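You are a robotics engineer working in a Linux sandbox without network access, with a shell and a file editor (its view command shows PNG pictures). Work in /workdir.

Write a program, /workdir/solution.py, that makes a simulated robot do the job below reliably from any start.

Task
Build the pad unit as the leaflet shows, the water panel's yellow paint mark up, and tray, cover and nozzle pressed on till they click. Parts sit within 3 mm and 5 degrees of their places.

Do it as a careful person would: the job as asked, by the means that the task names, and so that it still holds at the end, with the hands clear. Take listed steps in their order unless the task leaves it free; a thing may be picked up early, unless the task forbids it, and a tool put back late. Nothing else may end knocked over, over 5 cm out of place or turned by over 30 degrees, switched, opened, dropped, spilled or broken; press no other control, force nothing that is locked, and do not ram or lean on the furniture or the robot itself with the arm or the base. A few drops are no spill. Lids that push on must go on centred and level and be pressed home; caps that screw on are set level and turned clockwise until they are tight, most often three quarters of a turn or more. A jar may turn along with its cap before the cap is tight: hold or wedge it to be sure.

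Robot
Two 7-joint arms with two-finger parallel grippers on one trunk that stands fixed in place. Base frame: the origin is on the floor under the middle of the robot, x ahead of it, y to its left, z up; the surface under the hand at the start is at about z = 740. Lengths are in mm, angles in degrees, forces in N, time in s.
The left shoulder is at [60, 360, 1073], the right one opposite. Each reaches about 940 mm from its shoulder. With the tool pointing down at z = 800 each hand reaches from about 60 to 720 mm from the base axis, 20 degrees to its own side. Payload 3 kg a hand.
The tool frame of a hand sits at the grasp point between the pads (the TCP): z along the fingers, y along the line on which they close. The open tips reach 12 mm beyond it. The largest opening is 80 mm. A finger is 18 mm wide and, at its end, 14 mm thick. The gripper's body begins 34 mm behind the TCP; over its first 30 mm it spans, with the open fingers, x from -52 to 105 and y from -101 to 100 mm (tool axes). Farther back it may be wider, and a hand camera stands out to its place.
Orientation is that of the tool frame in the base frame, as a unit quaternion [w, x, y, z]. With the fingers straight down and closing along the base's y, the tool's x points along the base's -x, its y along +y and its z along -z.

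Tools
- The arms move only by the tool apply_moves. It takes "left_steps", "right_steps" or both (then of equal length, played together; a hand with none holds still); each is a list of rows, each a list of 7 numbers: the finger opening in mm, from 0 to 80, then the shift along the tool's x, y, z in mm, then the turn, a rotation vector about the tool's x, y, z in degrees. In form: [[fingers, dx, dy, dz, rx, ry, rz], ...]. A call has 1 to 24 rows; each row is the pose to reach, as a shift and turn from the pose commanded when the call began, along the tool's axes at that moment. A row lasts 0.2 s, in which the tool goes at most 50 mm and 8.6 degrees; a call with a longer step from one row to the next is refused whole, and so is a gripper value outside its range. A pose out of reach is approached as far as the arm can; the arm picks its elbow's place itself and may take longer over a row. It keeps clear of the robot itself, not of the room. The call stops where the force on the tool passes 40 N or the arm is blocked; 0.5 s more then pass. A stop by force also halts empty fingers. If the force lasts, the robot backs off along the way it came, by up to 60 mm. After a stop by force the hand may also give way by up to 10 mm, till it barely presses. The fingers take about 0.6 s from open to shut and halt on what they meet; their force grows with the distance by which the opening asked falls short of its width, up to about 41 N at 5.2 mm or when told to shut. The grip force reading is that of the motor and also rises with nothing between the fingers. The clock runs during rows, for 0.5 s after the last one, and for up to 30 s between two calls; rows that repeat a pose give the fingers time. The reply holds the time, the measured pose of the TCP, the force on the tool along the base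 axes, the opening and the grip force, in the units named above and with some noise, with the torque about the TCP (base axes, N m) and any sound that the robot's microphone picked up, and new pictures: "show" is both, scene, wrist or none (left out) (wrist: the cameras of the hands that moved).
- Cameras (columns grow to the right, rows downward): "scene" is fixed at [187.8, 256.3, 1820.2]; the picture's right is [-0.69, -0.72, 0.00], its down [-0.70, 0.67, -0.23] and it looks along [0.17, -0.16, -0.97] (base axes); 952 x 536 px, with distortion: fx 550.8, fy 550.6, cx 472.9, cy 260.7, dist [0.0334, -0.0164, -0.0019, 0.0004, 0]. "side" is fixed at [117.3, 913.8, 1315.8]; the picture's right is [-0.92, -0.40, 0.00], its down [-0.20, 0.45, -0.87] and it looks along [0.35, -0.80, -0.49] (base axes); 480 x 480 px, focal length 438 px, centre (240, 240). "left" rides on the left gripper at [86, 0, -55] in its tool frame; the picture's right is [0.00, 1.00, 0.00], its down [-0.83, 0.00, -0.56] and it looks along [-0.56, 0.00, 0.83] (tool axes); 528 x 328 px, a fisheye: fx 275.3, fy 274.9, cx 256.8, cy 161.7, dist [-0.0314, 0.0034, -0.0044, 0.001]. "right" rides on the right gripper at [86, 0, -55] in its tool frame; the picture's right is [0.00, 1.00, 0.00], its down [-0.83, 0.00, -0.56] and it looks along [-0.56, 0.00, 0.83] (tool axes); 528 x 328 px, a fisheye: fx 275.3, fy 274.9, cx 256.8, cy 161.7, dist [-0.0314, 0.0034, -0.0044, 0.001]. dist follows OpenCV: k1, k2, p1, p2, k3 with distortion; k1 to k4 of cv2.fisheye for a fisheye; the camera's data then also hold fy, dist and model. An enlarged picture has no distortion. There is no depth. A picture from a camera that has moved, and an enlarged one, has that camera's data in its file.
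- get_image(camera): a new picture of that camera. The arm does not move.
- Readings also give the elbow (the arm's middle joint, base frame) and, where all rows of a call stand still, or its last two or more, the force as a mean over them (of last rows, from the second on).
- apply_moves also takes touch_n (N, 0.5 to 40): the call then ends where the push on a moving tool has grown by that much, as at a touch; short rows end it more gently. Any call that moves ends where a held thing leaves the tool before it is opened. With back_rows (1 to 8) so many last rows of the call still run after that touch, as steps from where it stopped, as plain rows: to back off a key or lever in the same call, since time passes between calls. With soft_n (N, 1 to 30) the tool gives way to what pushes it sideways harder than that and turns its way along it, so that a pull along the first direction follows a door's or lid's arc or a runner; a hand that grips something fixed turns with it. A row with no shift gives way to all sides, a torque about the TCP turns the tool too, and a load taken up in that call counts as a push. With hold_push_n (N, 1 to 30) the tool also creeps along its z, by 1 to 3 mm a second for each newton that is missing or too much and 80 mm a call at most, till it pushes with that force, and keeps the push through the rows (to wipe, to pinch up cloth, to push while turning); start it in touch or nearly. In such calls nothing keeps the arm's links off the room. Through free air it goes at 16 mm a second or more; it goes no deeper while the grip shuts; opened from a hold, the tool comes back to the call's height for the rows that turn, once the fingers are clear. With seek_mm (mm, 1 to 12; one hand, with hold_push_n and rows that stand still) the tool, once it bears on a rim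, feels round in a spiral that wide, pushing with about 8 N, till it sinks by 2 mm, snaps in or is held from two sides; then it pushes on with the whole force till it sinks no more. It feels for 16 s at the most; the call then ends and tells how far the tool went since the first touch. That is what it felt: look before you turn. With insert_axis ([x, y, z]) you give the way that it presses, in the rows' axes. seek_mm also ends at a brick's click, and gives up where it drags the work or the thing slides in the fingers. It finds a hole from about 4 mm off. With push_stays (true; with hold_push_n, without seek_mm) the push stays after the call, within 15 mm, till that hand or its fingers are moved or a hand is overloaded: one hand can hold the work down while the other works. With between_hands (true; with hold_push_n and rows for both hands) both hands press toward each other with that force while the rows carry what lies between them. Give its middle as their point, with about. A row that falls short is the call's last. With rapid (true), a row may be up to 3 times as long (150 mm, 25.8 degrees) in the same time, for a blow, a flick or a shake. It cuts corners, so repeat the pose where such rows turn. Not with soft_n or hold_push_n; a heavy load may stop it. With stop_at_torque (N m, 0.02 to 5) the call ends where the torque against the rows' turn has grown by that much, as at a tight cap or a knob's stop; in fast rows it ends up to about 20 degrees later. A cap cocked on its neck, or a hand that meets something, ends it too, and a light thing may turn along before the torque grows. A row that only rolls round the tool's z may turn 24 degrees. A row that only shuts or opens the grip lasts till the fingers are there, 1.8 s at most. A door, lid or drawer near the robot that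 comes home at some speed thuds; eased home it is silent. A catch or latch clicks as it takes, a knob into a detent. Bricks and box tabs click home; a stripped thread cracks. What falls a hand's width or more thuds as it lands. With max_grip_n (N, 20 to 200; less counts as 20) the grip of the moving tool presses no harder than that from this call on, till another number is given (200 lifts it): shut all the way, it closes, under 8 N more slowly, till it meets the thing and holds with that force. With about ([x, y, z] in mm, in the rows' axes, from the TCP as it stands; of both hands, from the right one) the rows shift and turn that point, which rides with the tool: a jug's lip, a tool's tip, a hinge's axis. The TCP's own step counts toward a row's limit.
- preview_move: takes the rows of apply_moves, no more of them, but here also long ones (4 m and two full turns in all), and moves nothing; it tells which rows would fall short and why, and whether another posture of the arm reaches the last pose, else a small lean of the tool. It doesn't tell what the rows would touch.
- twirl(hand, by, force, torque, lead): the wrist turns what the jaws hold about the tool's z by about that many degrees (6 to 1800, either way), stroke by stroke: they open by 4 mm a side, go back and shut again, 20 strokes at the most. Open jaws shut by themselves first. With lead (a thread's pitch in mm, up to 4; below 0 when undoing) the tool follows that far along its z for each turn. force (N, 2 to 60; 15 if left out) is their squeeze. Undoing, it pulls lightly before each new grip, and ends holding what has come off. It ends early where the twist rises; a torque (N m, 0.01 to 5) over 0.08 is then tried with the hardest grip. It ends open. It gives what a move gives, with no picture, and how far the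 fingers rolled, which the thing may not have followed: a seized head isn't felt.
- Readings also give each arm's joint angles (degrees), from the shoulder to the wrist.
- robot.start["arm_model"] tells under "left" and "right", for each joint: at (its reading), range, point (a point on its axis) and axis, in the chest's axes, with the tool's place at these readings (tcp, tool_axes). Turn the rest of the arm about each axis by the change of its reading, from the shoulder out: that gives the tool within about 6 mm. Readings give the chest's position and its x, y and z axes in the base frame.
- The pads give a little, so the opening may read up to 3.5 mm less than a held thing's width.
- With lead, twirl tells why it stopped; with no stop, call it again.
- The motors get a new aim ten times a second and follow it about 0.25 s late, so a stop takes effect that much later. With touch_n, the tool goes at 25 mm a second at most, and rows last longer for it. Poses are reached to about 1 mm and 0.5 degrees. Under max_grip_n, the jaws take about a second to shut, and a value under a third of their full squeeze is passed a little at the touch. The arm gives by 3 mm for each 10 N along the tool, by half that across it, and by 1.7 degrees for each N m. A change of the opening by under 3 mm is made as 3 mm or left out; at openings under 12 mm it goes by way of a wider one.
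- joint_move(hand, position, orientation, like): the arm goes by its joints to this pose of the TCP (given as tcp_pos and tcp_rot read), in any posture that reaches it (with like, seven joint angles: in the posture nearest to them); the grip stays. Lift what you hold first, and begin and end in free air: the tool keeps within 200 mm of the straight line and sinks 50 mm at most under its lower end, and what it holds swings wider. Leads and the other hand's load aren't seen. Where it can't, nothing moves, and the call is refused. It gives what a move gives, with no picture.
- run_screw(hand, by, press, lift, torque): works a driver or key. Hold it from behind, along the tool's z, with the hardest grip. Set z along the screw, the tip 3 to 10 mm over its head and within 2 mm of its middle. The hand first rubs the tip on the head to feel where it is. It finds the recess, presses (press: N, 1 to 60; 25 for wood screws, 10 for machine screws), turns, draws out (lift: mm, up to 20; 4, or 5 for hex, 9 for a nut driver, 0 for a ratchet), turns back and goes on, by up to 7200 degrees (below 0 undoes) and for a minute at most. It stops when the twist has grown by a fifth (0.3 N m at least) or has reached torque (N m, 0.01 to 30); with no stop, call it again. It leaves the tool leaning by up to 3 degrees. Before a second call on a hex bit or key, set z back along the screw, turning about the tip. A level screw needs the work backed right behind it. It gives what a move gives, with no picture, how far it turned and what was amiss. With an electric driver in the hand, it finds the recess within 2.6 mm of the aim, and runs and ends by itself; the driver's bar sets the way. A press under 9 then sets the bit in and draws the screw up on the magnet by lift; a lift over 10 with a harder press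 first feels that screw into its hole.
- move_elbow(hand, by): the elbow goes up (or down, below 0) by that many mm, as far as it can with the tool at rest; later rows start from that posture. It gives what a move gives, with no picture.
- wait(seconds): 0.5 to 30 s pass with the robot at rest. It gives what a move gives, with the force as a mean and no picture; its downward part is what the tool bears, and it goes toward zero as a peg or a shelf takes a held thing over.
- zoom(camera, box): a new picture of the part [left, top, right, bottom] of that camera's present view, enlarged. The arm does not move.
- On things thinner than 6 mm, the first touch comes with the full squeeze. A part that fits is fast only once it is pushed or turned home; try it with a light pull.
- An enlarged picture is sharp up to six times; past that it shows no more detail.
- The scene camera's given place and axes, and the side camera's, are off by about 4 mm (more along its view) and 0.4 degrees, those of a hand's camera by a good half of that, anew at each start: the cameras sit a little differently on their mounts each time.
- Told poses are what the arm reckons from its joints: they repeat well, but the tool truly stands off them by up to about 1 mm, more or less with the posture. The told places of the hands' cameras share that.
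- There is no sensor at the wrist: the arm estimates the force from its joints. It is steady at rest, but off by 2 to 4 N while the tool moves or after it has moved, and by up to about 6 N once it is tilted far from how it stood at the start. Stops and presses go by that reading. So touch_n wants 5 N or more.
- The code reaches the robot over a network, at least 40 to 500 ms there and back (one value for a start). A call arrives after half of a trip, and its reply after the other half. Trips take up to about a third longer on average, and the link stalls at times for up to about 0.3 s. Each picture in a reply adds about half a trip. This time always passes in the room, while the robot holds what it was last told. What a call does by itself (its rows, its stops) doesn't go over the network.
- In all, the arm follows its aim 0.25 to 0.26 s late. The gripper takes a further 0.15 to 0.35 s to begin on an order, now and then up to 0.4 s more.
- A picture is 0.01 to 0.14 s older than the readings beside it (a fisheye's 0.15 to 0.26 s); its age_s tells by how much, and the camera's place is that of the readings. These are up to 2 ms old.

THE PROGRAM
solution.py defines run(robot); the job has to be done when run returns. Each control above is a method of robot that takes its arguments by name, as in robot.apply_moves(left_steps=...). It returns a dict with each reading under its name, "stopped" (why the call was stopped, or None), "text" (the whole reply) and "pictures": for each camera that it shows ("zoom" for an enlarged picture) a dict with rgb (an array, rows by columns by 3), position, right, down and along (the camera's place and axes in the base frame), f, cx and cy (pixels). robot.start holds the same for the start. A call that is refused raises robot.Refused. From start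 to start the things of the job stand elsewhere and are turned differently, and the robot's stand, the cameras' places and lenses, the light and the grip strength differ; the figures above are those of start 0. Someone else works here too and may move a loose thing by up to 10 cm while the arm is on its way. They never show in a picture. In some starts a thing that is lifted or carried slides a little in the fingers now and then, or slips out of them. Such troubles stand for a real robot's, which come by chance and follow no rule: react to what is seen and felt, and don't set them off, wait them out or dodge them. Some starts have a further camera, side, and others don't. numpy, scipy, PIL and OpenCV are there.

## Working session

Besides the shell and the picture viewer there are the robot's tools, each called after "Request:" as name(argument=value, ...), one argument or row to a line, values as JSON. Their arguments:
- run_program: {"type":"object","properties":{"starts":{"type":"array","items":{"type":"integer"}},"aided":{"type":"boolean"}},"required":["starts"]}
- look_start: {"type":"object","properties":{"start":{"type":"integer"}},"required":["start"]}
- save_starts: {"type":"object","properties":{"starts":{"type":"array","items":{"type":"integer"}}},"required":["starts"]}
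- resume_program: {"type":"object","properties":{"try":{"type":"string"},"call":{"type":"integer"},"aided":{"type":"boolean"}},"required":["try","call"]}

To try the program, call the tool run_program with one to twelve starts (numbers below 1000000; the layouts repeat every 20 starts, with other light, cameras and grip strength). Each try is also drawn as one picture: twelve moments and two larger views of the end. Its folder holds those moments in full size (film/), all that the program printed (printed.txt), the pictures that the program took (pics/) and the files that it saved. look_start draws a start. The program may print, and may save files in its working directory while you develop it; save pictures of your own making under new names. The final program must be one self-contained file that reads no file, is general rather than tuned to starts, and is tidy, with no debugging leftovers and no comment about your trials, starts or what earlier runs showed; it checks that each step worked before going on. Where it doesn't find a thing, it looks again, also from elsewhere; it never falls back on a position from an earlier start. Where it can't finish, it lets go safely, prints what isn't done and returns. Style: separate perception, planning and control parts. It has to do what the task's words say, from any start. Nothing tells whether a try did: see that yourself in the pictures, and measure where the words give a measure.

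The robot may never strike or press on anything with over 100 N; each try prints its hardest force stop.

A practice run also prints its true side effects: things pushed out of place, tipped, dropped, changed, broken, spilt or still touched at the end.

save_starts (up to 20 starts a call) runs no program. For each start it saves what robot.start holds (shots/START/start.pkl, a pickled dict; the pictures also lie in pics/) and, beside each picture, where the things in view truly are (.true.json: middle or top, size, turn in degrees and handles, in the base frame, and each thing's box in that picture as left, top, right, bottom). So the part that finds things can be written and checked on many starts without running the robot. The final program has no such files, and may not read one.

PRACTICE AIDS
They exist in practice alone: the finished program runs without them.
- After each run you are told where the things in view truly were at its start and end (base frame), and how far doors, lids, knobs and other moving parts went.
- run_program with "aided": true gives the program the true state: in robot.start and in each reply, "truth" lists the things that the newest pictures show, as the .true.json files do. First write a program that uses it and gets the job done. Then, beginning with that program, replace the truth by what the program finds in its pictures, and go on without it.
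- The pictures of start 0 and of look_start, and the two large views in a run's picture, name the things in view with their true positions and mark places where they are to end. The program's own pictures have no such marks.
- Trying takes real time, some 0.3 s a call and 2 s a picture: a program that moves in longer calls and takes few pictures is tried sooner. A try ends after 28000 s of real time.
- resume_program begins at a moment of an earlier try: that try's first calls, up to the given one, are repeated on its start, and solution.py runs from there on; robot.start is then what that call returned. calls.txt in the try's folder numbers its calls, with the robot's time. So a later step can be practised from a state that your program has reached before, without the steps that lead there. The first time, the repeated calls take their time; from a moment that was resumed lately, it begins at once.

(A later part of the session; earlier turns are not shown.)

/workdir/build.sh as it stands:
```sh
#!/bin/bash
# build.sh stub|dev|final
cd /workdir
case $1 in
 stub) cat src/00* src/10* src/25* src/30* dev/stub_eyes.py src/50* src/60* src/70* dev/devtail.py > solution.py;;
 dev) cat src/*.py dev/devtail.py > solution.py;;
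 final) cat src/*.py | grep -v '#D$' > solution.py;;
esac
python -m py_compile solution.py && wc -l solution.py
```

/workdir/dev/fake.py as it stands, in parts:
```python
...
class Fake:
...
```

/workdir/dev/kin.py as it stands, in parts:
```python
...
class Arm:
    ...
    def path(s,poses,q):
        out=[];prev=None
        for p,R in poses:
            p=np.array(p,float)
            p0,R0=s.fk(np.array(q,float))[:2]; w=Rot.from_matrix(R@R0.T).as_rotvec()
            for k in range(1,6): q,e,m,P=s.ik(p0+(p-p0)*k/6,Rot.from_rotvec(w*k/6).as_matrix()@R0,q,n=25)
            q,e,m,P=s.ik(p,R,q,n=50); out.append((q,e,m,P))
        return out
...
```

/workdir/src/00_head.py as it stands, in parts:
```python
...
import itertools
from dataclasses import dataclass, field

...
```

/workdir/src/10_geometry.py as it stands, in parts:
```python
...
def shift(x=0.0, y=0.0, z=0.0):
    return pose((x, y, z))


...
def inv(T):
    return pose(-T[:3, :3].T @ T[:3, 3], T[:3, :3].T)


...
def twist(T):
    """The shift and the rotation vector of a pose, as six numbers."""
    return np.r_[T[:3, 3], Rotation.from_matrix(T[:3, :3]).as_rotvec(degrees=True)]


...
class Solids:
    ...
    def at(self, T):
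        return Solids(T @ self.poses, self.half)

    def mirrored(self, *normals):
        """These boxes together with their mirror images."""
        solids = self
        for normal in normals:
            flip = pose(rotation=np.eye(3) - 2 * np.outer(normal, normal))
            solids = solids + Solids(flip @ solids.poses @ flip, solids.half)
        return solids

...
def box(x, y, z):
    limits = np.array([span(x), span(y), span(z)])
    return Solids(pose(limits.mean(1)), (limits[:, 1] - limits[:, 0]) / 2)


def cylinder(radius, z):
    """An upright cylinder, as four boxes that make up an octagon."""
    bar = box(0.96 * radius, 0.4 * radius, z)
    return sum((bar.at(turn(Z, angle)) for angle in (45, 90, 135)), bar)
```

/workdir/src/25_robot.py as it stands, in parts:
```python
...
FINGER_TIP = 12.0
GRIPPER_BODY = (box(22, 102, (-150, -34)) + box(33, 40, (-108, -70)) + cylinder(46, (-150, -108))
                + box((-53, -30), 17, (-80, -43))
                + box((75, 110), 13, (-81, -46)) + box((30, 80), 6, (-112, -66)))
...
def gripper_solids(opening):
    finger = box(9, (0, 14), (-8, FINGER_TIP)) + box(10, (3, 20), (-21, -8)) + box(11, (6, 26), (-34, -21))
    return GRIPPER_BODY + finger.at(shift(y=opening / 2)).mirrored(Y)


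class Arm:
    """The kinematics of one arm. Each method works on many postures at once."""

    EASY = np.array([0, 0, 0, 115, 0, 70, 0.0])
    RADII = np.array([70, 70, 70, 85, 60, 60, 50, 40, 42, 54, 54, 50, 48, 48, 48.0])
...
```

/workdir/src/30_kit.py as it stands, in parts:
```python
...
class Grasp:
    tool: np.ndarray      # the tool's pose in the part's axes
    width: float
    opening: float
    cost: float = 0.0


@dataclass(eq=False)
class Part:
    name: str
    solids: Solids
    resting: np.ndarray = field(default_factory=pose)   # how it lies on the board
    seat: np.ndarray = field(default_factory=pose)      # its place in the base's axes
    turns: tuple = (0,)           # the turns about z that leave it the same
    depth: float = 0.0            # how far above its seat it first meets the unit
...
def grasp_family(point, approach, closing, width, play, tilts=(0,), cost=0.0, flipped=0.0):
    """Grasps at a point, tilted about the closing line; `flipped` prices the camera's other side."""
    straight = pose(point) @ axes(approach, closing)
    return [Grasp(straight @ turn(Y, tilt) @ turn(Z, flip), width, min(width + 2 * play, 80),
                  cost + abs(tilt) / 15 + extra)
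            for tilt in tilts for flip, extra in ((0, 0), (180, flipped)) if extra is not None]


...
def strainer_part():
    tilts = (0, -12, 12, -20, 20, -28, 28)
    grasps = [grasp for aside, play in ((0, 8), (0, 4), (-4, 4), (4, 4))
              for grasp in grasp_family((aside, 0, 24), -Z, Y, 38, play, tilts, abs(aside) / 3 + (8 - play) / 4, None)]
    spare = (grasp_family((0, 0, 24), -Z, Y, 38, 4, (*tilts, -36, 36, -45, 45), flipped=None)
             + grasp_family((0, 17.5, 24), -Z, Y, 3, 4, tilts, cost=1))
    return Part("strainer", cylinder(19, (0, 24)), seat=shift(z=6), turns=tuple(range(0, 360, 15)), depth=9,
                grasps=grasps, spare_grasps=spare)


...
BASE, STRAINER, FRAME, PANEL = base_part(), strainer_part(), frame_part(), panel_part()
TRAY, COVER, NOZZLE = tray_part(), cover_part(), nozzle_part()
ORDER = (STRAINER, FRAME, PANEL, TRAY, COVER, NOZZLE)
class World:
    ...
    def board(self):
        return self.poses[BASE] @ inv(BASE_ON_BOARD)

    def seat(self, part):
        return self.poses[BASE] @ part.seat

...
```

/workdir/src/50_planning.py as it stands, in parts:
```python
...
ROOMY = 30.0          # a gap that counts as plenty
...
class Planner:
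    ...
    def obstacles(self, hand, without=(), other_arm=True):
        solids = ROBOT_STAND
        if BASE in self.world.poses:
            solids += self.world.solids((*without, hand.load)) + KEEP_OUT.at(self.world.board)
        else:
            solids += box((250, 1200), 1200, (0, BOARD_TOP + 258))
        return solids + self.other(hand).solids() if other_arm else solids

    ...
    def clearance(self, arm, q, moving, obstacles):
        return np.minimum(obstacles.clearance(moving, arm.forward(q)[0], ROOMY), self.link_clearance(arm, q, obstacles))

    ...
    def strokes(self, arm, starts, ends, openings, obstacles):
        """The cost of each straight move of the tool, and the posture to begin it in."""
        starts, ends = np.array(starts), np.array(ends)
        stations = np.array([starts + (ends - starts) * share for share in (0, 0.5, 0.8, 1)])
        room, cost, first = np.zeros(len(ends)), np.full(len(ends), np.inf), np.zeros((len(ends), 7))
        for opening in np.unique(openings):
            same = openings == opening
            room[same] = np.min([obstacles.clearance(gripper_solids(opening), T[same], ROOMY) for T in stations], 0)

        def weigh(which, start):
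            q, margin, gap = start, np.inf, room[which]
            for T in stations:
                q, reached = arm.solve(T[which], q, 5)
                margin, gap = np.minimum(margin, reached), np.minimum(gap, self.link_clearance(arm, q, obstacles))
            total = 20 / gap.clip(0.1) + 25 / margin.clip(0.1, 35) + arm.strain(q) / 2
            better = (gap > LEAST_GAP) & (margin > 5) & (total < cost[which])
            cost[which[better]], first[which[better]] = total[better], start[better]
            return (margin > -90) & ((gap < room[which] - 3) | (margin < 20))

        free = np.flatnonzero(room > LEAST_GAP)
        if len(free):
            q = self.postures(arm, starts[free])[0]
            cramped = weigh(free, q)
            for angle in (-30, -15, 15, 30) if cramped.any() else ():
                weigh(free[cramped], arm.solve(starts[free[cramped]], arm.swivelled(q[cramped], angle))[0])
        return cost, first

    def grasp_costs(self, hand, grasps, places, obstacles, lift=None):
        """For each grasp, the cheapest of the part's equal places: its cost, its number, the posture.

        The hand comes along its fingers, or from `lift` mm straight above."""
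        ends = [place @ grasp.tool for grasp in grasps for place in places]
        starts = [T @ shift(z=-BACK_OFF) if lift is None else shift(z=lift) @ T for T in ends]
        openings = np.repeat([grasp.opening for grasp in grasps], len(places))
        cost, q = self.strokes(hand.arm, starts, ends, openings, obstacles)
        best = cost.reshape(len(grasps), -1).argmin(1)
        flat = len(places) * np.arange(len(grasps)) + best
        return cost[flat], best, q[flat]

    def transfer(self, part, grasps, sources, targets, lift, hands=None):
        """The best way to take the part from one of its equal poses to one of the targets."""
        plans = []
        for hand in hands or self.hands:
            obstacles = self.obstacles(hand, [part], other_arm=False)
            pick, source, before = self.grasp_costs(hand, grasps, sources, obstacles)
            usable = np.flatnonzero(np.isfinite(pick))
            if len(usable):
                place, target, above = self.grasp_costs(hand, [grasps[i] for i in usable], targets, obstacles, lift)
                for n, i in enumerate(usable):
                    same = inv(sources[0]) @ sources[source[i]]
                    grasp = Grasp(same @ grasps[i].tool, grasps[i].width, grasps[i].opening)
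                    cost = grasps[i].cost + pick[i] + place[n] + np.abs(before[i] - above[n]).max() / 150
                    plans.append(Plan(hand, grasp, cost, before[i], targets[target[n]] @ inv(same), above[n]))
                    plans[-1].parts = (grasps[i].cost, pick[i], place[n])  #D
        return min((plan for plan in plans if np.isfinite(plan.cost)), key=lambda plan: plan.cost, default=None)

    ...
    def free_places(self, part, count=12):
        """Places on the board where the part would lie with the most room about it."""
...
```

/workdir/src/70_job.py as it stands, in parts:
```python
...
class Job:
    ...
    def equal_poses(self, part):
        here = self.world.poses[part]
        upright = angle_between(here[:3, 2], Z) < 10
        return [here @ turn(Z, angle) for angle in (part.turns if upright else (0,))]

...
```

```bash
cd /workdir && cat src/70_job.py dev/stub_eyes.py dev/devtail.py dev/fake.py
```

```text
# ==================================================================================================
# The job
# ==================================================================================================

HAND_OVER = 112.0     # how far above its seat the panel changes hands


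class Job:
    def __init__(self, robot):
        self.link, self.world = Link(robot), World()
        self.hands = [Hand(self.link, self.world, name) for name in ("left", "right")]
        self.planner = Planner(self.world, self.hands)
        self.eyes = Eyes(self.link, self.world, self.hands)

    def travel(self, hand, tool, near=None):
        """Takes the hand through free air to a tool pose, in a posture near the given one."""
        if near is None:
            q, margin = self.planner.postures(hand.arm, tool[None])
        else:
            q, margin = hand.arm.solve(tool[None], near)
        if margin[0] < 0:
            raise Trouble(f"the {hand.name} hand cannot reach there")
        if apart(hand.pose, tool)[0] > 3 or np.abs(hand.joints - q[0]).max() > 30:
            hand.follow(self.planner.route(hand, q[0]))

    def park(self, hand):
        self.travel(hand, shift(400, 540 * hand.side, 1200) @ DOWN)
        hand.set_fingers(80)

    def watch(self, hand, part, points, distance, wish):
        q = self.planner.viewpoint(hand, points, distance, wish, [part])
        log('view', hand.name, q)  #D
        if q is not None:
            hand.follow(self.planner.route(hand, q))
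        return q is not None

    def pick(self, part, plan):
        hand, grasp = plan.hand, plan.grasp
        self.park(self.planner.other(hand))
        hand.set_fingers(80)
        self.travel(hand, self.world.poses[part] @ grasp.tool @ shift(z=-BACK_OFF), plan.pick)
        before = self.world.poses[part]
        self.eyes.locate(part, hand)
        if apart(before, self.world.poses[part])[0] > 8:
            log('moved!', part.name)  #D
            return False
        self.close_on(hand, part, grasp)
        hand.line(hand.pose @ shift(z=-BACK_OFF), 0.3)
        return True

    def close_on(self, hand, part, grasp):
        tool = self.world.poses[part] @ grasp.tool
        hand.set_fingers(grasp.opening)
        hand.line(tool @ shift(z=-35))
        hand.settle(tool @ shift(z=-35))
        if hand.feel(tool, 8):
            raise Trouble(f"the fingers met something on the way to the {part.name}")
        hand.settle(tool)
        self.eyes.locate(part, hand)
        hand.grip(part, grasp.width)

    def equal_poses(self, part):
        here = self.world.poses[part]
        upright = angle_between(here[:3, 2], Z) < 10
        return [here @ turn(Z, angle) for angle in (part.turns if upright else (0,))]

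    def take(self, part):
        for _ in range(5):
            self.eyes.survey()
            stop = HAND_OVER if part.second_grasps else 0
            seats = [shift(z=stop) @ self.world.seat(part) @ turn(Z, angle) for angle in part.turns]
            plan = self.planner.transfer(part, part.grasps, self.equal_poses(part), seats, part.depth - stop + HOVER)
            log('plan', part.name, plan and (plan.hand.name, '%.1f' % plan.cost, np.array(plan.parts), np.round(twist(plan.grasp.tool)), plan.grasp.opening, np.round(plan.pick), np.round(plan.place)))  #D
            if not plan:
                self.move_aside(part)
            elif self.pick(part, plan):
                return plan
        raise Trouble(f"the {part.name} could not be taken")

    def move_aside(self, part):
        places = self.planner.free_places(part)
        plan = self.planner.transfer(part, part.spare_grasps, self.equal_poses(part), places, 60)
        log('aside', part.name, plan and (plan.hand.name, round(plan.cost, 1), np.round(twist(plan.grasp.tool)), np.round(twist(plan.target))))  #D
        if not plan:
            raise Trouble(f"there is no room to grasp the {part.name}")
        if self.pick(part, plan):
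            hand = plan.hand
            self.travel(hand, shift(z=60) @ plan.target @ inv(hand.held), plan.place)
            hand.line(shift(z=12) @ plan.target @ inv(hand.held))
            hand.feel(shift(z=-20) @ hand.pose, 6, 2)
            self.let_go(hand, plan.grasp.opening)

    def let_go(self, hand, opening):
        hand.release(opening)
        hand.line(hand.pose @ shift(z=-BACK_OFF), 0.3)

    def mount(self, part):
        plan = self.take(part)
        hand, grasp = plan.hand, plan.grasp
        helper = self.planner.other(hand)
        self.eyes.inspect(part, [hand])
        stop = HAND_OVER if part.second_grasps else 0
        seat = shift(z=-stop) @ plan.target
        self.travel(hand, shift(z=part.depth + HOVER) @ seat @ inv(hand.held), plan.place)
        distance, wish = VIEWS[part]
        points = apply(self.world.poses[part], part.solids.poses[:, :3, 3])
        self.watch(helper, part, np.r_[points, [seat[:3, 3]]], distance, [direction(180 - 35 * helper.side, wish)])
        self.eyes.inspect(part, [hand, helper])
        hand.line(shift(z=part.depth + 7) @ seat @ inv(hand.held))
        hand.settle(shift(z=part.depth + 7) @ seat @ inv(hand.held))
        self.eyes.inspect(part, [hand, helper])
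        if part.second_grasps:
            if hand.feel(plan.target @ inv(hand.held), 7):
                raise Trouble("the panel sticks")
            self.eyes.inspect(part, [hand, helper])
            second = self.planner.reach(part, part.second_grasps, [helper], True, HAND_OVER)
            log('second', second and (round(second.cost, 1), np.round(twist(second.grasp.tool)), np.round(second.pick)))  #D
            self.travel(helper, self.world.poses[part] @ second.grasp.tool @ shift(z=-BACK_OFF), second.pick)
            self.close_on(helper, part, second.grasp)
            self.let_go(hand, grasp.opening)
            hand, helper, grasp = helper, hand, second.grasp
        hand.clicked = False
        touched = hand.feel(shift(z=-8) @ seat @ inv(hand.held), 8)
        log('down', touched, np.round(twist(inv(seat) @ self.world.poses[part]), 1), hand.clicked)  #D
        if part.clicks:
            hand.feel(shift(z=-25) @ hand.pose, 33, 1.1)
            log('press', np.round(twist(inv(seat) @ self.world.poses[part]), 1), hand.clicked, hand.force)  #D
        self.eyes.inspect(part, [hand, helper])
        self.let_go(hand, grasp.opening)
        self.world.poses[part] = seat
        self.world.mounted.append(part)
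        self.eyes.inspect(part, [hand, helper])
        self.park(helper)
        self.park(hand)

    def run(self):
        for hand in self.hands:
            self.eyes.calibrate(hand)
            hand.line(shift(z=max(0, 1150 - hand.pose[2, 3])) @ hand.pose)
            self.park(hand)
        for part in ORDER:
            self.mount(part)
        for hand in self.hands:
            self.park(hand)
        self.eyes.survey()


VIEWS = {STRAINER: (260, 50), FRAME: (400, 30), PANEL: (400, 20), TRAY: (300, 35), COVER: (280, 35), NOZZLE: (180, 30)}


def run(robot):
    Job(robot).run()
NAMES={'drain strainer':STRAINER,'short pad frame':FRAME,'small water panel':PANEL,'black water tray':TRAY,'splash cover':COVER,'feed nozzle':NOZZLE,'drain base':BASE}
def truth_pose(part,t):
    x,y,z=t['centre']; R=turn(Z,t['yaw']+90)
    if part is BASE: return shift(x,y,752)@R
    if part is STRAINER: return shift(x,y,752)
    if part is PANEL: return shift(x,y,752)@part.resting
    off={FRAME:-132,NOZZLE:7}.get(part,0)
    return shift(x,y,752)@R@shift(off)@part.resting
class Eyes:
    def __init__(s,link,world,hands): s.link,s.world,s.hands=link,world,hands; s.update(link.readings)
    def update(s,r,only=None):
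        for t in r.get('truth',[]):
            p=NAMES.get(t['name'])
            if p and p not in s.world.mounted and not any(h.load is p for h in s.hands) and t['foot_top_z'][0]<755:
                T=truth_pose(p,t)
                if p in s.world.poses and apart(T,s.world.poses[p])[0]>3: log('MOVED',p.name,np.round(s.world.poses[p][:3,3]),t)
                s.world.poses[p]=T
    def zoom(s,cam,C,pts,tag):
        P=apply(inv(C),pts)
        if cam=='scene':
            c=s.link.robot.start['pictures']['scene']; u=P[:,:2]/P[:,2:]*c['f']+[c['cx'],c['cy']]; W,H=952,536
        else:
            r=np.linalg.norm(P[:,:2],axis=1,keepdims=True); u=P[:,:2]/r*np.arctan2(r,P[:,2:])*275+[260,163]; W,H=528,328
        lo=(u.min(0)-14).clip(0,[W-30,H-30]); hi=(u.max(0)+14).clip(lo+30,[W,H])
        r=s.link.call('zoom',camera=cam,box=[float(v) for v in (*lo,*hi)])
        DEV['shots'].append(dict(tag=tag,cam=cam,box=(lo,hi),pic=r['pictures']['zoom'],truth=r.get('truth'),poses={p.name:T for p,T in s.world.poses.items()},mounted=[p.name for p in s.world.mounted],hands={h.name:(h.pose,h.joints,h.width,h.load and h.load.name) for h in s.hands},n=DEV['n']))
        return r
    def corners(s,part):
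        S=part.solids.at(s.world.poses[part]); c=np.array(list(itertools.product((-1,1),repeat=3)))
        return np.vstack([apply(T,c*h) for T,h in zip(S.poses,S.half)])
    def calibrate(s,hand):
        s.zoom(hand.name,hand.pose@CAMERA_MOUNT,apply(hand.pose,[[x,y,z] for x in(-9,9) for y in(-54,54) for z in(-8,12)]),'fingers')
    def survey(s):
        c=s.link.robot.start['pictures']['scene']; C=pose(c['position'],np.column_stack([c['right'],c['down'],c['along']]))
        if BASE not in s.world.poses or not s.world.mounted: s.update(s.link.call('get_image',camera='scene'))
        s.update(s.zoom('scene',C,apply(s.world.board,[[x,y,z] for x in(-170,170) for y in(-420,420) for z in(0,200)]),'survey'))
    def locate(s,part,hand):
        s.update(s.zoom(hand.name,hand.pose@CAMERA_MOUNT,s.corners(part),'locate '+part.name))
    def inspect(s,part,hands):
        for h in hands:
            pts=s.corners(part); seat=s.world.seat(part)
            if apart(seat,s.world.poses[part])[0]<400 and np.linalg.norm((seat-s.world.poses[part])[:2,3])<30: pts=np.r_[pts,pts-[0,0,s.world.poses[part][2,3]-seat[2,3]]*np.array(min(1,60/max(1,s.world.poses[part][2,3]-seat[2,3])))]
            r=s.zoom(h.name,h.pose@CAMERA_MOUNT,pts,'inspect '+part.name)
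        for t in r.get('truth',[]):
            if NAMES.get(t['name']) is part:
                c={BASE:52,STRAINER:12,FRAME:133,PANEL:0,TRAY:-25,COVER:-13.5,NOZZLE:7}[part]
                log('   true-believed',part.name,np.round(np.array(t['centre'])-apply(s.world.poses[part],[0,0,c]),1),t['yaw'],t['tilt'],t['foot_top_z'])

import pickle, time, traceback
np.set_printoptions(suppress=True, linewidth=200, precision=2)
DEV={'calls':[],'shots':[],'n':0,'t':0,'notes':[]}
def log(*a): print('%3d %5.0f'%(DEV['n'],DEV['t']),*a,flush=True)
def dev_call(link,name,args,reply):
    DEV['n']+=1; DEV['t']=link.readings.get('time',0)
    if name in('apply_moves','joint_move','move_elbow'):
        DEV['calls'].append((name,args,{k:v for k,v in reply.items() if k not in('pictures','text')}))
        extra=[l for l in reply['text'].split('\n') if not l.startswith(('time','left_','right_','chest','left joints','right joints')) and 'as much as was asked' not in l]
        if extra: log('TEXT',[l[:300] for l in extra])
_run=run
def run(robot):
    t=time.process_time()
    try: _run(robot)
    except Exception: traceback.print_exc(file=__import__('sys').stdout)
    log('cpu',time.process_time()-t)
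    DEV['start']={k:v for k,v in robot.start.items()}
    pickle.dump(DEV,open('dev.pkl','wb'))
# kinematic stand-in for the robot: checks the planner offline
import sys,pickle,json,glob,os
os.chdir('/workdir'); G={'__name__':'sol'}; exec(compile(open('solution.py').read(),'solution.py','exec'),G); globals().update({k:v for k,v in G.items() if k!='__name__'})
class Fake:
    class Refused(Exception): pass
    def __init__(s,n):
        s.start=pickle.load(open(f'/workdir/shots/{n}/start.pkl','rb')); T={}
        for f in glob.glob(f'/workdir/shots/{n}/pics/*.true.json'):
            for t in json.load(open(f))['things']: T[t['name']]=t
        if 'drain base' not in T:
            f=T['splash cover']['centre']; T['drain base']=dict(name='drain base',centre=[f[0]+35,f[1]-322,804],yaw=-90,foot_top_z=[752,857])
        b=T['drain base']['centre']
        T.setdefault('short pad frame',dict(name='short pad frame',centre=[b[0]-61,b[1]+322,780],yaw=-90,foot_top_z=[752,857]))
        T.setdefault('splash cover',dict(name='splash cover',centre=[b[0]-35,b[1]+322,780],yaw=0,foot_top_z=[752,857]))
        T.setdefault('small water panel',dict(name='small water panel',centre=[b[0]-60,b[1]-315,780],yaw=0,foot_top_z=[752,857]))
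        s.start['truth']=list(T.values()); s.r={k:v for k,v in s.start.items() if k not in('truth','pictures')}
        s.arm={h:Arm(s.start,h) for h in('left','right')}
    def zoom(s,**k): return dict(pictures={'zoom':None})
    def get_image(s,**k): return {}
    def joint_move(s,hand,position,orientation,like):
        s.r[hand+'_joint angles']=np.array(like); s.r[hand+'_tcp_pos']=position; s.r[hand+'_tcp_rot']=orientation; s.r['text']='time'; s.r['stopped']=None; s.r['time']+=2
        return dict(s.r)
    def apply_moves(s,**k):
        for h in s.arm:
            if h+'_steps' in k:
                q=np.array(s.r[h+'_joint angles'])[None]; T0=s.arm[h].forward(q)[0][0]; prev=np.zeros(6)
                assert len(k[h+'_steps'])<=24
                for row in k[h+'_steps']:
                    d,a=apart(from_twist(prev),from_twist(np.array(row[1:]))); assert d<=50 and a<=8.6,(d,a); prev=np.array(row[1:])
                    q,m=s.arm[h].solve((T0@from_twist(prev))[None],q,rounds=8); s.r['time']+=.2
                T=s.arm[h].forward(q)[0][0]; s.r[h+'_joint angles']=q[0]; s.r[h+'_tcp_pos']=T[:3,3]; s.r[h+'_tcp_rot']=Rotation.from_matrix(T[:3,:3]).as_quat(scalar_first=True)
                s.r[h+'_width']=row[0] if row[0] else (s.r[h+'_width'] if s.r[h+'_grasp_force'] else s.want); s.r[h+'_grasp_force']=0 if row[0] else 30
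        s.r['text']='time'; s.r['stopped']=None; s.r['time']+=.5
        return dict(s.r)
og=Hand.grip
def grip(self,part,width,*a): self.link.robot.want=width; og(self,part,width,*a)
Hand.grip=grip
of=Hand.feel
def feel(self,target,force,step=4.):
    if force>20: return True
    return of(self,target,force,step)
Hand.feel=feel
os.chdir('/tmp')
for n in map(int,sys.argv[1:] if __name__=='__main__' else []):
    print('=====',n); DEV['n']=0; G['run'](Fake(n))
```

```bash
cd /workdir; cat dev/t_tight.py dev/t_plan.py; ls v runs runs/016 runs/015/pics start0/pics; cat shots/0/pics/*scene.true.json | head -c 3500
```

```text
import sys; sys.path.insert(0,'/workdir/dev')
from fake import *
for n in map(int,sys.argv[1:]):
    job=Job(Fake(n)); W=job.world; P=job.planner; part=STRAINER
    floor=box(400,600,(-50,-3)).at(W.board)
    for name,offs,op in (('plain',(0,),46),('off',(-17,17),80),('pinch',(-17.5,17.5),11),('hook',(-47,47),80),('hook2',(-30,30),46)):
        par=list(itertools.product(range(0,360,5),range(-35,61,5),offs,(-3,0,3),(24,29)))
        T=np.array([W.poses[part]@shift(z=h)@turn(Z,a)@DOWN@shift(x,y)@turn(Y,t) for a,t,y,x,h in par])
        hand=job.hands[1]; O=P.obstacles(hand,[part],False)+floor
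        g=O.clearance(gripper_solids(op),T,30); best=np.argsort(-g)[:300]
        o=f'{n} {name} hand-only {g[best[0]]:.1f} {par[best[0]]}'
        for hand in job.hands:
            c,q=P.strokes(hand.arm,[t@shift(z=-80) for t in T[best]],T[best],np.full(300,op),O); i=c.argmin()
            o+=f' | {hand.name} {c[i]:.1f} g{g[best[i]]:.1f} {par[best[i]]} {np.round(q[i])}' if np.isfinite(c[i]) else ' | -'
        print(o)
import sys; sys.path.insert(0,'/workdir/dev')
from fake import *
import time
for n in map(int,sys.argv[2:]):
    job=Job(Fake(n)); W=job.world; P=job.planner
    for part in ORDER:
        if part.name in sys.argv[1]:
            t=time.time()
            seats=[W.seat(part)@turn(Z,a) for a in part.turns]
            p=P.transfer(part,part.grasps,job.equal_poses(part),seats,part.depth+HOVER)
            o=f'{n} {part.name} '+(f'{p.hand.name} {p.cost:.1f} {np.array(p.parts)} tilt {angle_between((W.poses[part]@p.grasp.tool)[:3,2],-Z):.0f} open {p.grasp.opening} {np.round(p.pick)} {np.round(p.place)}' if p else 'None')
            if not p or p.parts[1]>6:
                p=P.transfer(part,part.spare_grasps,job.equal_poses(part),P.free_places(part),60)
                o+='\n     aside '+(f'{p.hand.name} {p.cost:.1f} {np.array(p.parts)} tilt {angle_between((W.poses[part]@p.grasp.tool)[:3,2],-Z):.0f} open {p.grasp.opening} {np.round(p.pick)}' if p else 'None')
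            print(o,'%.1fs'%(time.time()-t))
        W.poses[part]=W.seat(part)
runs:
002_start7
003_start7
004_start7
005_start7
006_start7
007_start7
008_start7
009_start7
010_start7
011_start7
012_start7
013_start7
014_start7
015_start7
016_start7

start0/pics:
000_left.json
000_left.png
000_right.json
000_right.png
000_scene.json
000_scene.png
000_side.json
000_side.png

v:
m.png
m2.png
sheet0.png
sheet1.png
sheet2.png
sheet3.png
{"time_s": 0.0, "things": [{"name": "drain strainer", "centre": [353.0, -117.0, 764.0], "size": [38.0, 38.0, 24.0], "yaw": -45.0, "tilt": 0, "foot_top_z": [752.0, 776.0], "box": [536, 187, 556, 208]}, {"name": "short pad frame", "centre": [429.0, 407.0, 780.0], "size": [272.0, 57.0, 309.0], "yaw": -90.0, "tilt": 90, "foot_top_z": [752.0, 809.0], "box": [204, 295, 396, 462]}, {"name": "small water panel", "centre": [430.0, -230.0, 878.0], "size": [253.0, 41.0, 246.0], "yaw": -30.0, "tilt": 90, "foot_top_z": [752.0, 1005.0], "box": [510, 24, 644, 183]}, {"name": "black water tray", "centre": [323.0, 119.0, 777.0], "size": [264.0, 71.0, 50.0], "yaw": 72.0, "tilt": 0, "foot_top_z": [752.0, 802.0], "box": [404, 243, 538, 311]}, {"name": "splash cover", "centre": [455.0, 407.0, 765.0], "size": [254.0, 46.0, 27.0], "yaw": 0.0, "tilt": 0, "foot_top_z": [752.0, 779.0], "box": [262, 301, 356, 390]}, {"name": "feed nozzle", "centre": [475.0, -163.0, 762.0], "size": [23.0, 20.0, 46.0], "yaw": -156.0, "tilt": 90, "foot_top_z": [752.0, 772.0], "box": [513, 132, 527, 154]}, {"name": "drain base", "centre": [490.0, 85.0, 804.0], "size": [320.0, 100.0, 105.0], "yaw": -90.0, "tilt": 0, "foot_top_z": [752.0, 857.0], "box": [380, 137, 500, 288]}, {"name": "pad kit board", "centre": [430.0, 130.0, 761.0], "size": [840.0, 340.0, 42.0], "yaw": -90.0, "tilt": 0, "foot_top_z":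 [740.0, 782.0], "box": [210, 71, 637, 475]}, {"name": "blue work t-shirt", "centre": [658.0, -408.0, 788.0], "corners": [[510.0, -344.0, 751.0], [557.0, -493.0, 746.0], [733.0, -471.0, 805.0], [729.0, -318.0, 747.0]], "top_z": 888.0, "own_corners": [[649.0, -315.0, 749.0], [677.0, -418.0, 746.0], [528.0, -327.0, 756.0], [717.0, -339.0, 745.0]], "lies_open": 0.12, "neck": [626.0, -517.0, 749.0], "box": [515, 19, 584, 57]}, {"name": "white laundry tote", "centre": [635.0, -416.0, 777.0], "size": [290.0, 212.0, 75.0], "yaw": -180.0, "tilt": 0, "foot_top_z": [740.0, 815.0], "box": [471, -20, 631, 94]}, {"name": "pad leaflet", "centre": [794.0, 247.0, 873.0], "size": [420.0, 193.0, 265.0], "yaw": -97.0, "tilt": 0, "foot_top_z": [740.0, 1005.0], "box": [74, 10, 380, 264]}, {"name": "red plug", "centre": [524.0, 588.0, 747.0], "size": [14.0, 14.0, 48.0], "yaw": -90.0, "tilt": 90, "foot_top_z": [740.0, 754.0], "box": [208, 372, 226, 391]}]}ls: cannot access 'runs/016': No such file or directory
ls: cannot access 'runs/015/pics': No such file or directory
```

View /workdir/start0/pics/000_scene.png

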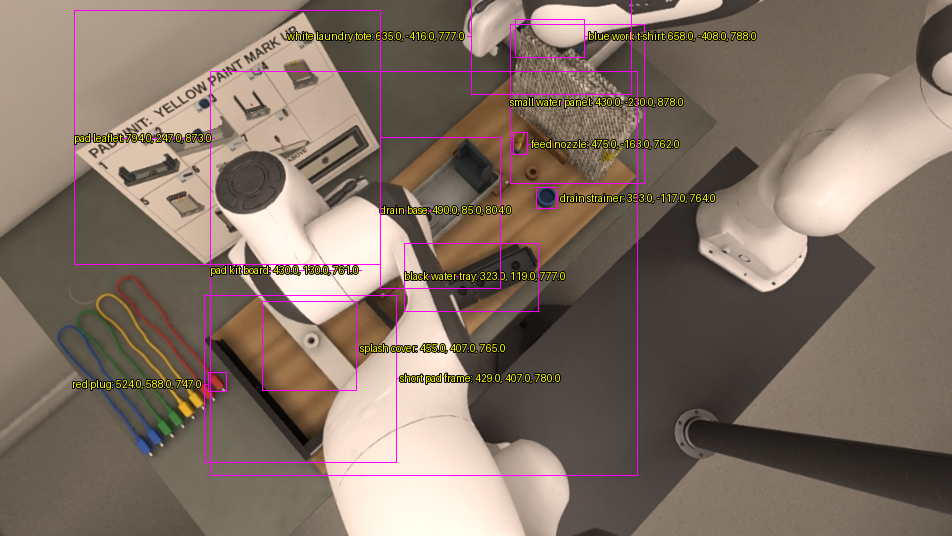

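```bash
cd /workdir && python - <<'E'
import re
p='src/30_kit.py'; s=open(p).read()
s=s.replace('''    opening: float
    cost: float = 0.0

''','''    opening: float
    cost: float = 0.0
    aside: float = 0.0    # the wide open hand stands off by this, and one finger draws the part in

    def stance(self, taking):
        """The tool's pose in the part's axes and the opening, on taking the part or leaving it."""
        if taking and self.aside:
            return self.tool @ shift(y=self.aside), 80
        return self.tool, self.opening

''')
s=s.replace('''    spare = (grasp_family((0, 0, 24), -Z, Y, 38, 4, (*tilts, -36, 36, -45, 45), flipped=None)
             + grasp_family((0, 17.5, 24), -Z, Y, 3, 4, tilts, cost=1))
    return Part("strainer", cylinder(19, (0, 24)), seat=shift(z=6), turns=tuple(range(0, 360, 15)), depth=9,''',
'''    spare = grasp_family((0, 0, 24), -Z, Y, 38, 4, (*tilts, -36, 36, -45, 45), flipped=None)
    for side in (-1, 1):
        by_wall = grasp_family((0, 17.5 * side, 24), -Z, Y, 3, 4, tilts, 1, None)
        spare += by_wall + [replace(grasp, aside=29.5 * side, cost=grasp.cost + 1) for grasp in by_wall]
    return Part("strainer", cylinder(19, (0, 24)), seat=shift(z=6), turns=tuple(range(0, 360, 10)), depth=9,''')
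open(p,'w').write(s)
p='src/00_head.py'; s=open(p).read()
s=s.replace('dataclass, field','dataclass, field, replace'); open(p,'w').write(s)
p='src/25_robot.py'; s=open(p).read()
s=s.replace('''    return GRIPPER_BODY + finger.at(shift(y=opening / 2)).mirrored(Y)
''','''    return GRIPPER_BODY + finger.at(shift(y=opening / 2)).mirrored(Y)


def closing_solids(opening):
    """The gripper, with the room that its fingers sweep as they close."""
    return gripper_solids(opening) + box(9, opening / 2, (-8, FINGER_TIP))
'''); open(p,'w').write(s)
p='src/50_planning.py'; s=open(p).read()
s=s.replace('obstacles.clearance(gripper_solids(opening), T[same], ROOMY)','obstacles.clearance(closing_solids(opening), T[same], ROOMY)')
s=s.replace('''        ends = [place @ grasp.tool for grasp in grasps for place in places]
''','''        stances = [grasp.stance(lift is None) for grasp in grasps]
        ends = [place @ tool for tool, _ in stances for place in places]
''')
s=s.replace("np.repeat([grasp.opening for grasp in grasps], len(places))","np.repeat([opening for _, opening in stances], len(places))")
s=s.replace("grasp = Grasp(same @ grasps[i].tool, grasps[i].width, grasps[i].opening)","grasp = replace(grasps[i], tool=same @ grasps[i].tool)")
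open(p,'w').write(s)
E
./build.sh stub; export OMP_NUM_THREADS=1; python dev/t_plan.py strainer 4 8 9 0 & python dev/t_plan.py nozzle 13 14 15; wait
python - <<'E'
import sys; sys.path.insert(0,'/workdir/dev')
from fake import *
for n in range(20):
    job=Job(Fake(n)); W=job.world
    o=f'{n} board {W.board[:2,3]}'
    for p in (STRAINER,NOZZLE,TRAY):
        T=inv(W.board)@W.poses[p]; a=T[:3,2] if p is NOZZLE else T[:3,0]
        o+=f' | {p.name} {T[0,3]:.0f},{T[1,3]:.0f} dir {np.degrees(np.arctan2(a[1],a[0])):.0f}'
    print(o)
E
```

```text
975 solution.py
13 nozzle right 12.8 [3.   4.52 4.39] tilt 0 open 30.5 [ 14.   5.   0. 154.  -0.  21. -71.] [  11.   53.   25.   50.   53.  149. -109.] 0.4s
14 nozzle None
     aside None 0.8s
15 nozzle right 11.4 [0.88 6.24 3.44] tilt 0 open 23.5 [  5.  17.  -0. 135.   0.  28.  62.] [  37.   -9.    0.  133. -127.   48.  -41.]
     aside right 8.3 [1.5  3.5  2.82] tilt 0 open 50 [  3.  18.   0. 133.  -0.  29. -74.] 0.6s
4 strainer None
     aside None 2.6s
8 strainer None
     aside None 2.7s
9 strainer left 15.2 [ 0.8  10.73  2.94] tilt 12 open 54 [ 59.  52.   0.  75.   3.  42. -13.] [  46.   37.    0.  103.   17.   44. -117.]
     aside None 4.0s
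0 strainer left 5.2 [0.   2.56 2.51] tilt 0 open 54 [ 58.  21.   0. 125.  -0.  33.  -2.] [ 33.  19.   0. 135.  -0.  26.   3.] 3.0s
0 board [430. 130.] | strainer -77,-247 dir 0 | nozzle 48,-299 dir 114 | tray -107,-11 dir 162
1 board [530.  80.] | strainer -132,-281 dir 0 | nozzle -53,-257 dir -156 | tray -56,-92 dir -7
2 board [580. -70.] | strainer -94,-245 dir 0 | nozzle -15,51 dir 89 | tray -132,-75 dir 5
3 board [530.  80.] | strainer -39,-292 dir 0 | nozzle -10,-169 dir -159 | tray -100,-45 dir 0
4 board [480. -70.] | strainer 48,-280 dir 0 | nozzle -21,-62 dir -3 | tray -102,-80 dir -173
5 board [480.  30.] | strainer -66,-238 dir 0 | nozzle -105,-293 dir -163 | tray -131,-68 dir -168
6 board [430.  80.] | strainer -132,-289 dir 0 | nozzle -41,-213 dir -52 | tray -100,-45 dir 0
7 board [530. -20.] | strainer -66,-255 dir 0 | nozzle 32,-285 dir -106 | tray -100,-45 dir 0
8 board [530. -20.] | strainer 34,-303 dir 0 | nozzle -63,-209 dir -24 | tray -100,-45 dir 0
9 board [430. -70.] | strainer 38,-260 dir 0 | nozzle -115,-198 dir -78 | tray -60,-12 dir -175
10 board [580.  30.] | strainer -66,-244 dir 0 | nozzle 27,-287 dir -160 | tray -100,-45 dir 0
11 board [430.  30.] | strainer -81,-299 dir 0 | nozzle -58,-241 dir -74 | tray -100,-45 dir 0
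12 board [430. -20.] | strainer -122,-244 dir 0 | nozzle 31,-270 dir -83 | tray -100,-45 dir 0
13 board [430.  30.] | strainer -109,-283 dir 0 | nozzle 29,-309 dir 85 | tray -104,-89 dir 19
14 board [530.  30.] | strainer -29,-205 dir 0 | nozzle 51,-233 dir 172 | tray -116,-98 dir 5
15 board [530. -20.] | strainer -122,-232 dir 0 | nozzle 54,-314 dir 123 | tray -100,-45 dir 0
16 board [430. 130.] | strainer -66,-250 dir 0 | nozzle 20,-308 dir -21 | tray -100,-45 dir 0
17 board [580. -70.] | strainer -84,-251 dir 0 | nozzle 43,-312 dir 150 | tray -105,-22 dir -32
18 board [530.  80.] | strainer -46,-237 dir 0 | nozzle -29,-70 dir -161 | tray -100,-45 dir 0
19 board [430.  30.] | strainer -71,-216 dir 0 | nozzle -126,-229 dir 5 | tray -124,-30 dir 22
```

```bash
cd /workdir && export OMP_NUM_THREADS=1; cat > dev/t_dbg.py <<'E'
import sys; sys.path.insert(0,'/workdir/dev')
from fake import *
for n in map(int,sys.argv[2:]):
    job=Job(Fake(n)); W=job.world; P=job.planner
    for part in ORDER:
        if part.name==sys.argv[1]: break
        W.poses[part]=W.seat(part)
    G_=part.spare_grasps; src=job.equal_poses(part)
    print(n,'places',len(P.free_places(part)))
    for hand in job.hands:
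        O=P.obstacles(hand,[part],False)
        rooms=[]
        for g in G_:
            t,op=g.stance(True); T=np.array([s@t for s in src])
            r=O.clearance(closing_solids(op),T,30); r2=O.clearance(gripper_solids(op),T,30)
            rooms.append((r.max(),r2.max(),int(r.argmax()),np.round(twist(g.tool)),op))
        rooms.sort(key=lambda r:-r[0]); print(hand.name,rooms[:3])
        c,s,q=P.grasp_costs(hand,G_,src,O); print('  pick usable',np.isfinite(c).sum(),np.sort(c)[:5])
E
python dev/t_dbg.py strainer 4 8 9; python dev/t_dbg.py nozzle 14
```

```text
4 places 12
left [(np.float64(6.097390195933679), np.float64(12.26577954287341), 28, array([  0., -18.,  24.,   0., 160.,   0.]), 80), (np.float64(6.074336676034516), np.float64(6.285303562066051), 28, array([  0., -18.,  24.,   0., 152.,   0.]), 80), (np.float64(5.826590188695894), np.float64(6.97918471982869), 28, array([  0., -18.,  24.,   0., 168.,   0.]), 80)]
  pick usable 2 [4.84 5.09  inf  inf  inf]
right [(np.float64(6.097390195933679), np.float64(12.26577954287341), 28, array([  0., -18.,  24.,   0., 160.,   0.]), 80), (np.float64(6.074336676034516), np.float64(6.285303562066051), 28, array([  0., -18.,  24.,   0., 152.,   0.]), 80), (np.float64(5.826590188695894), np.float64(6.97918471982869), 28, array([  0., -18.,  24.,   0., 168.,   0.]), 80)]
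  pick usable 2 [7.16 7.29  inf  inf  inf]
8 places 12
left [(np.float64(1.4031572613506142), np.float64(1.4031572613506142), 27, array([  0., -18.,  24.,   0., 160.,   0.]), 80), (np.float64(0.9737173650626367), np.float64(0.9737173650626367), 27, array([  0., -18.,  24.,   0., 152.,   0.]), 80), (np.float64(-0.5404027944720902), np.float64(-0.5404027944720902), 26, array([  0., -18.,  24.,   0., 168.,   0.]), 80)]
  pick usable 0 [inf inf inf inf inf]
right [(np.float64(1.4031572613506142), np.float64(1.4031572613506142), 27, array([  0., -18.,  24.,   0., 160.,   0.]), 80), (np.float64(0.9737173650626367), np.float64(0.9737173650626367), 27, array([  0., -18.,  24.,   0., 152.,   0.]), 80), (np.float64(-0.5404027944720902), np.float64(-0.5404027944720902), 26, array([  0., -18.,  24.,   0., 168.,   0.]), 80)]
  pick usable 0 [inf inf inf inf inf]
9 places 12
left [(np.float64(8.153191740990346), np.float64(8.153191740990346), 29, array([  0., -18.,  24.,   0., 180.,   0.]), 11), (np.float64(7.794016265800058), np.float64(7.794016265800058), 30, array([  0.,   0.,  24.,   0., 180.,   0.]), 46), (np.float64(5.636961183361933), np.float64(5.636961183361933), 29, array([  0., -18.,  24.,   0., 168.,   0.]), 11)]
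  pick usable 3 [ 4.91 10.45 10.73   inf   inf]
right [(np.float64(8.153191740990346), np.float64(8.153191740990346), 29, array([  0., -18.,  24.,   0., 180.,   0.]), 11), (np.float64(7.794016265800058), np.float64(7.794016265800058), 30, array([  0.,   0.,  24.,   0., 180.,   0.]), 46), (np.float64(5.636961183361933), np.float64(5.636961183361933), 29, array([  0., -18.,  24.,   0., 168.,   0.]), 11)]
  pick usable 0 [inf inf inf inf inf]
14 places 12
left [(np.float64(-3.153616800797156), np.float64(-3.153616800797156), 0, array([  4.,   0.,   7.,  73., -69., -90.]), 56), (np.float64(-3.3500472320324413), np.float64(-3.3500472320324413), 0, array([  4.,   0.,   7.,  63., -78., -78.]), 54), (np.float64(-6.725212991923474), np.float64(-6.725212991923474), 0, array([  6.,   0.,   7., -39., -64.,  27.]), 50)]
  pick usable 0 [inf inf inf inf inf]
right [(np.float64(-3.153616800797156), np.float64(-3.153616800797156), 0, array([  4.,   0.,   7.,  73., -69., -90.]), 56), (np.float64(-3.3500472320324413), np.float64(-3.3500472320324413), 0, array([  4.,   0.,   7.,  63., -78., -78.]), 54), (np.float64(-6.725212991923474), np.float64(-6.725212991923474), 0, array([  6.,   0.,   7., -39., -64.,  27.]), 50)]
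  pick usable 0 [inf inf inf inf inf]
```

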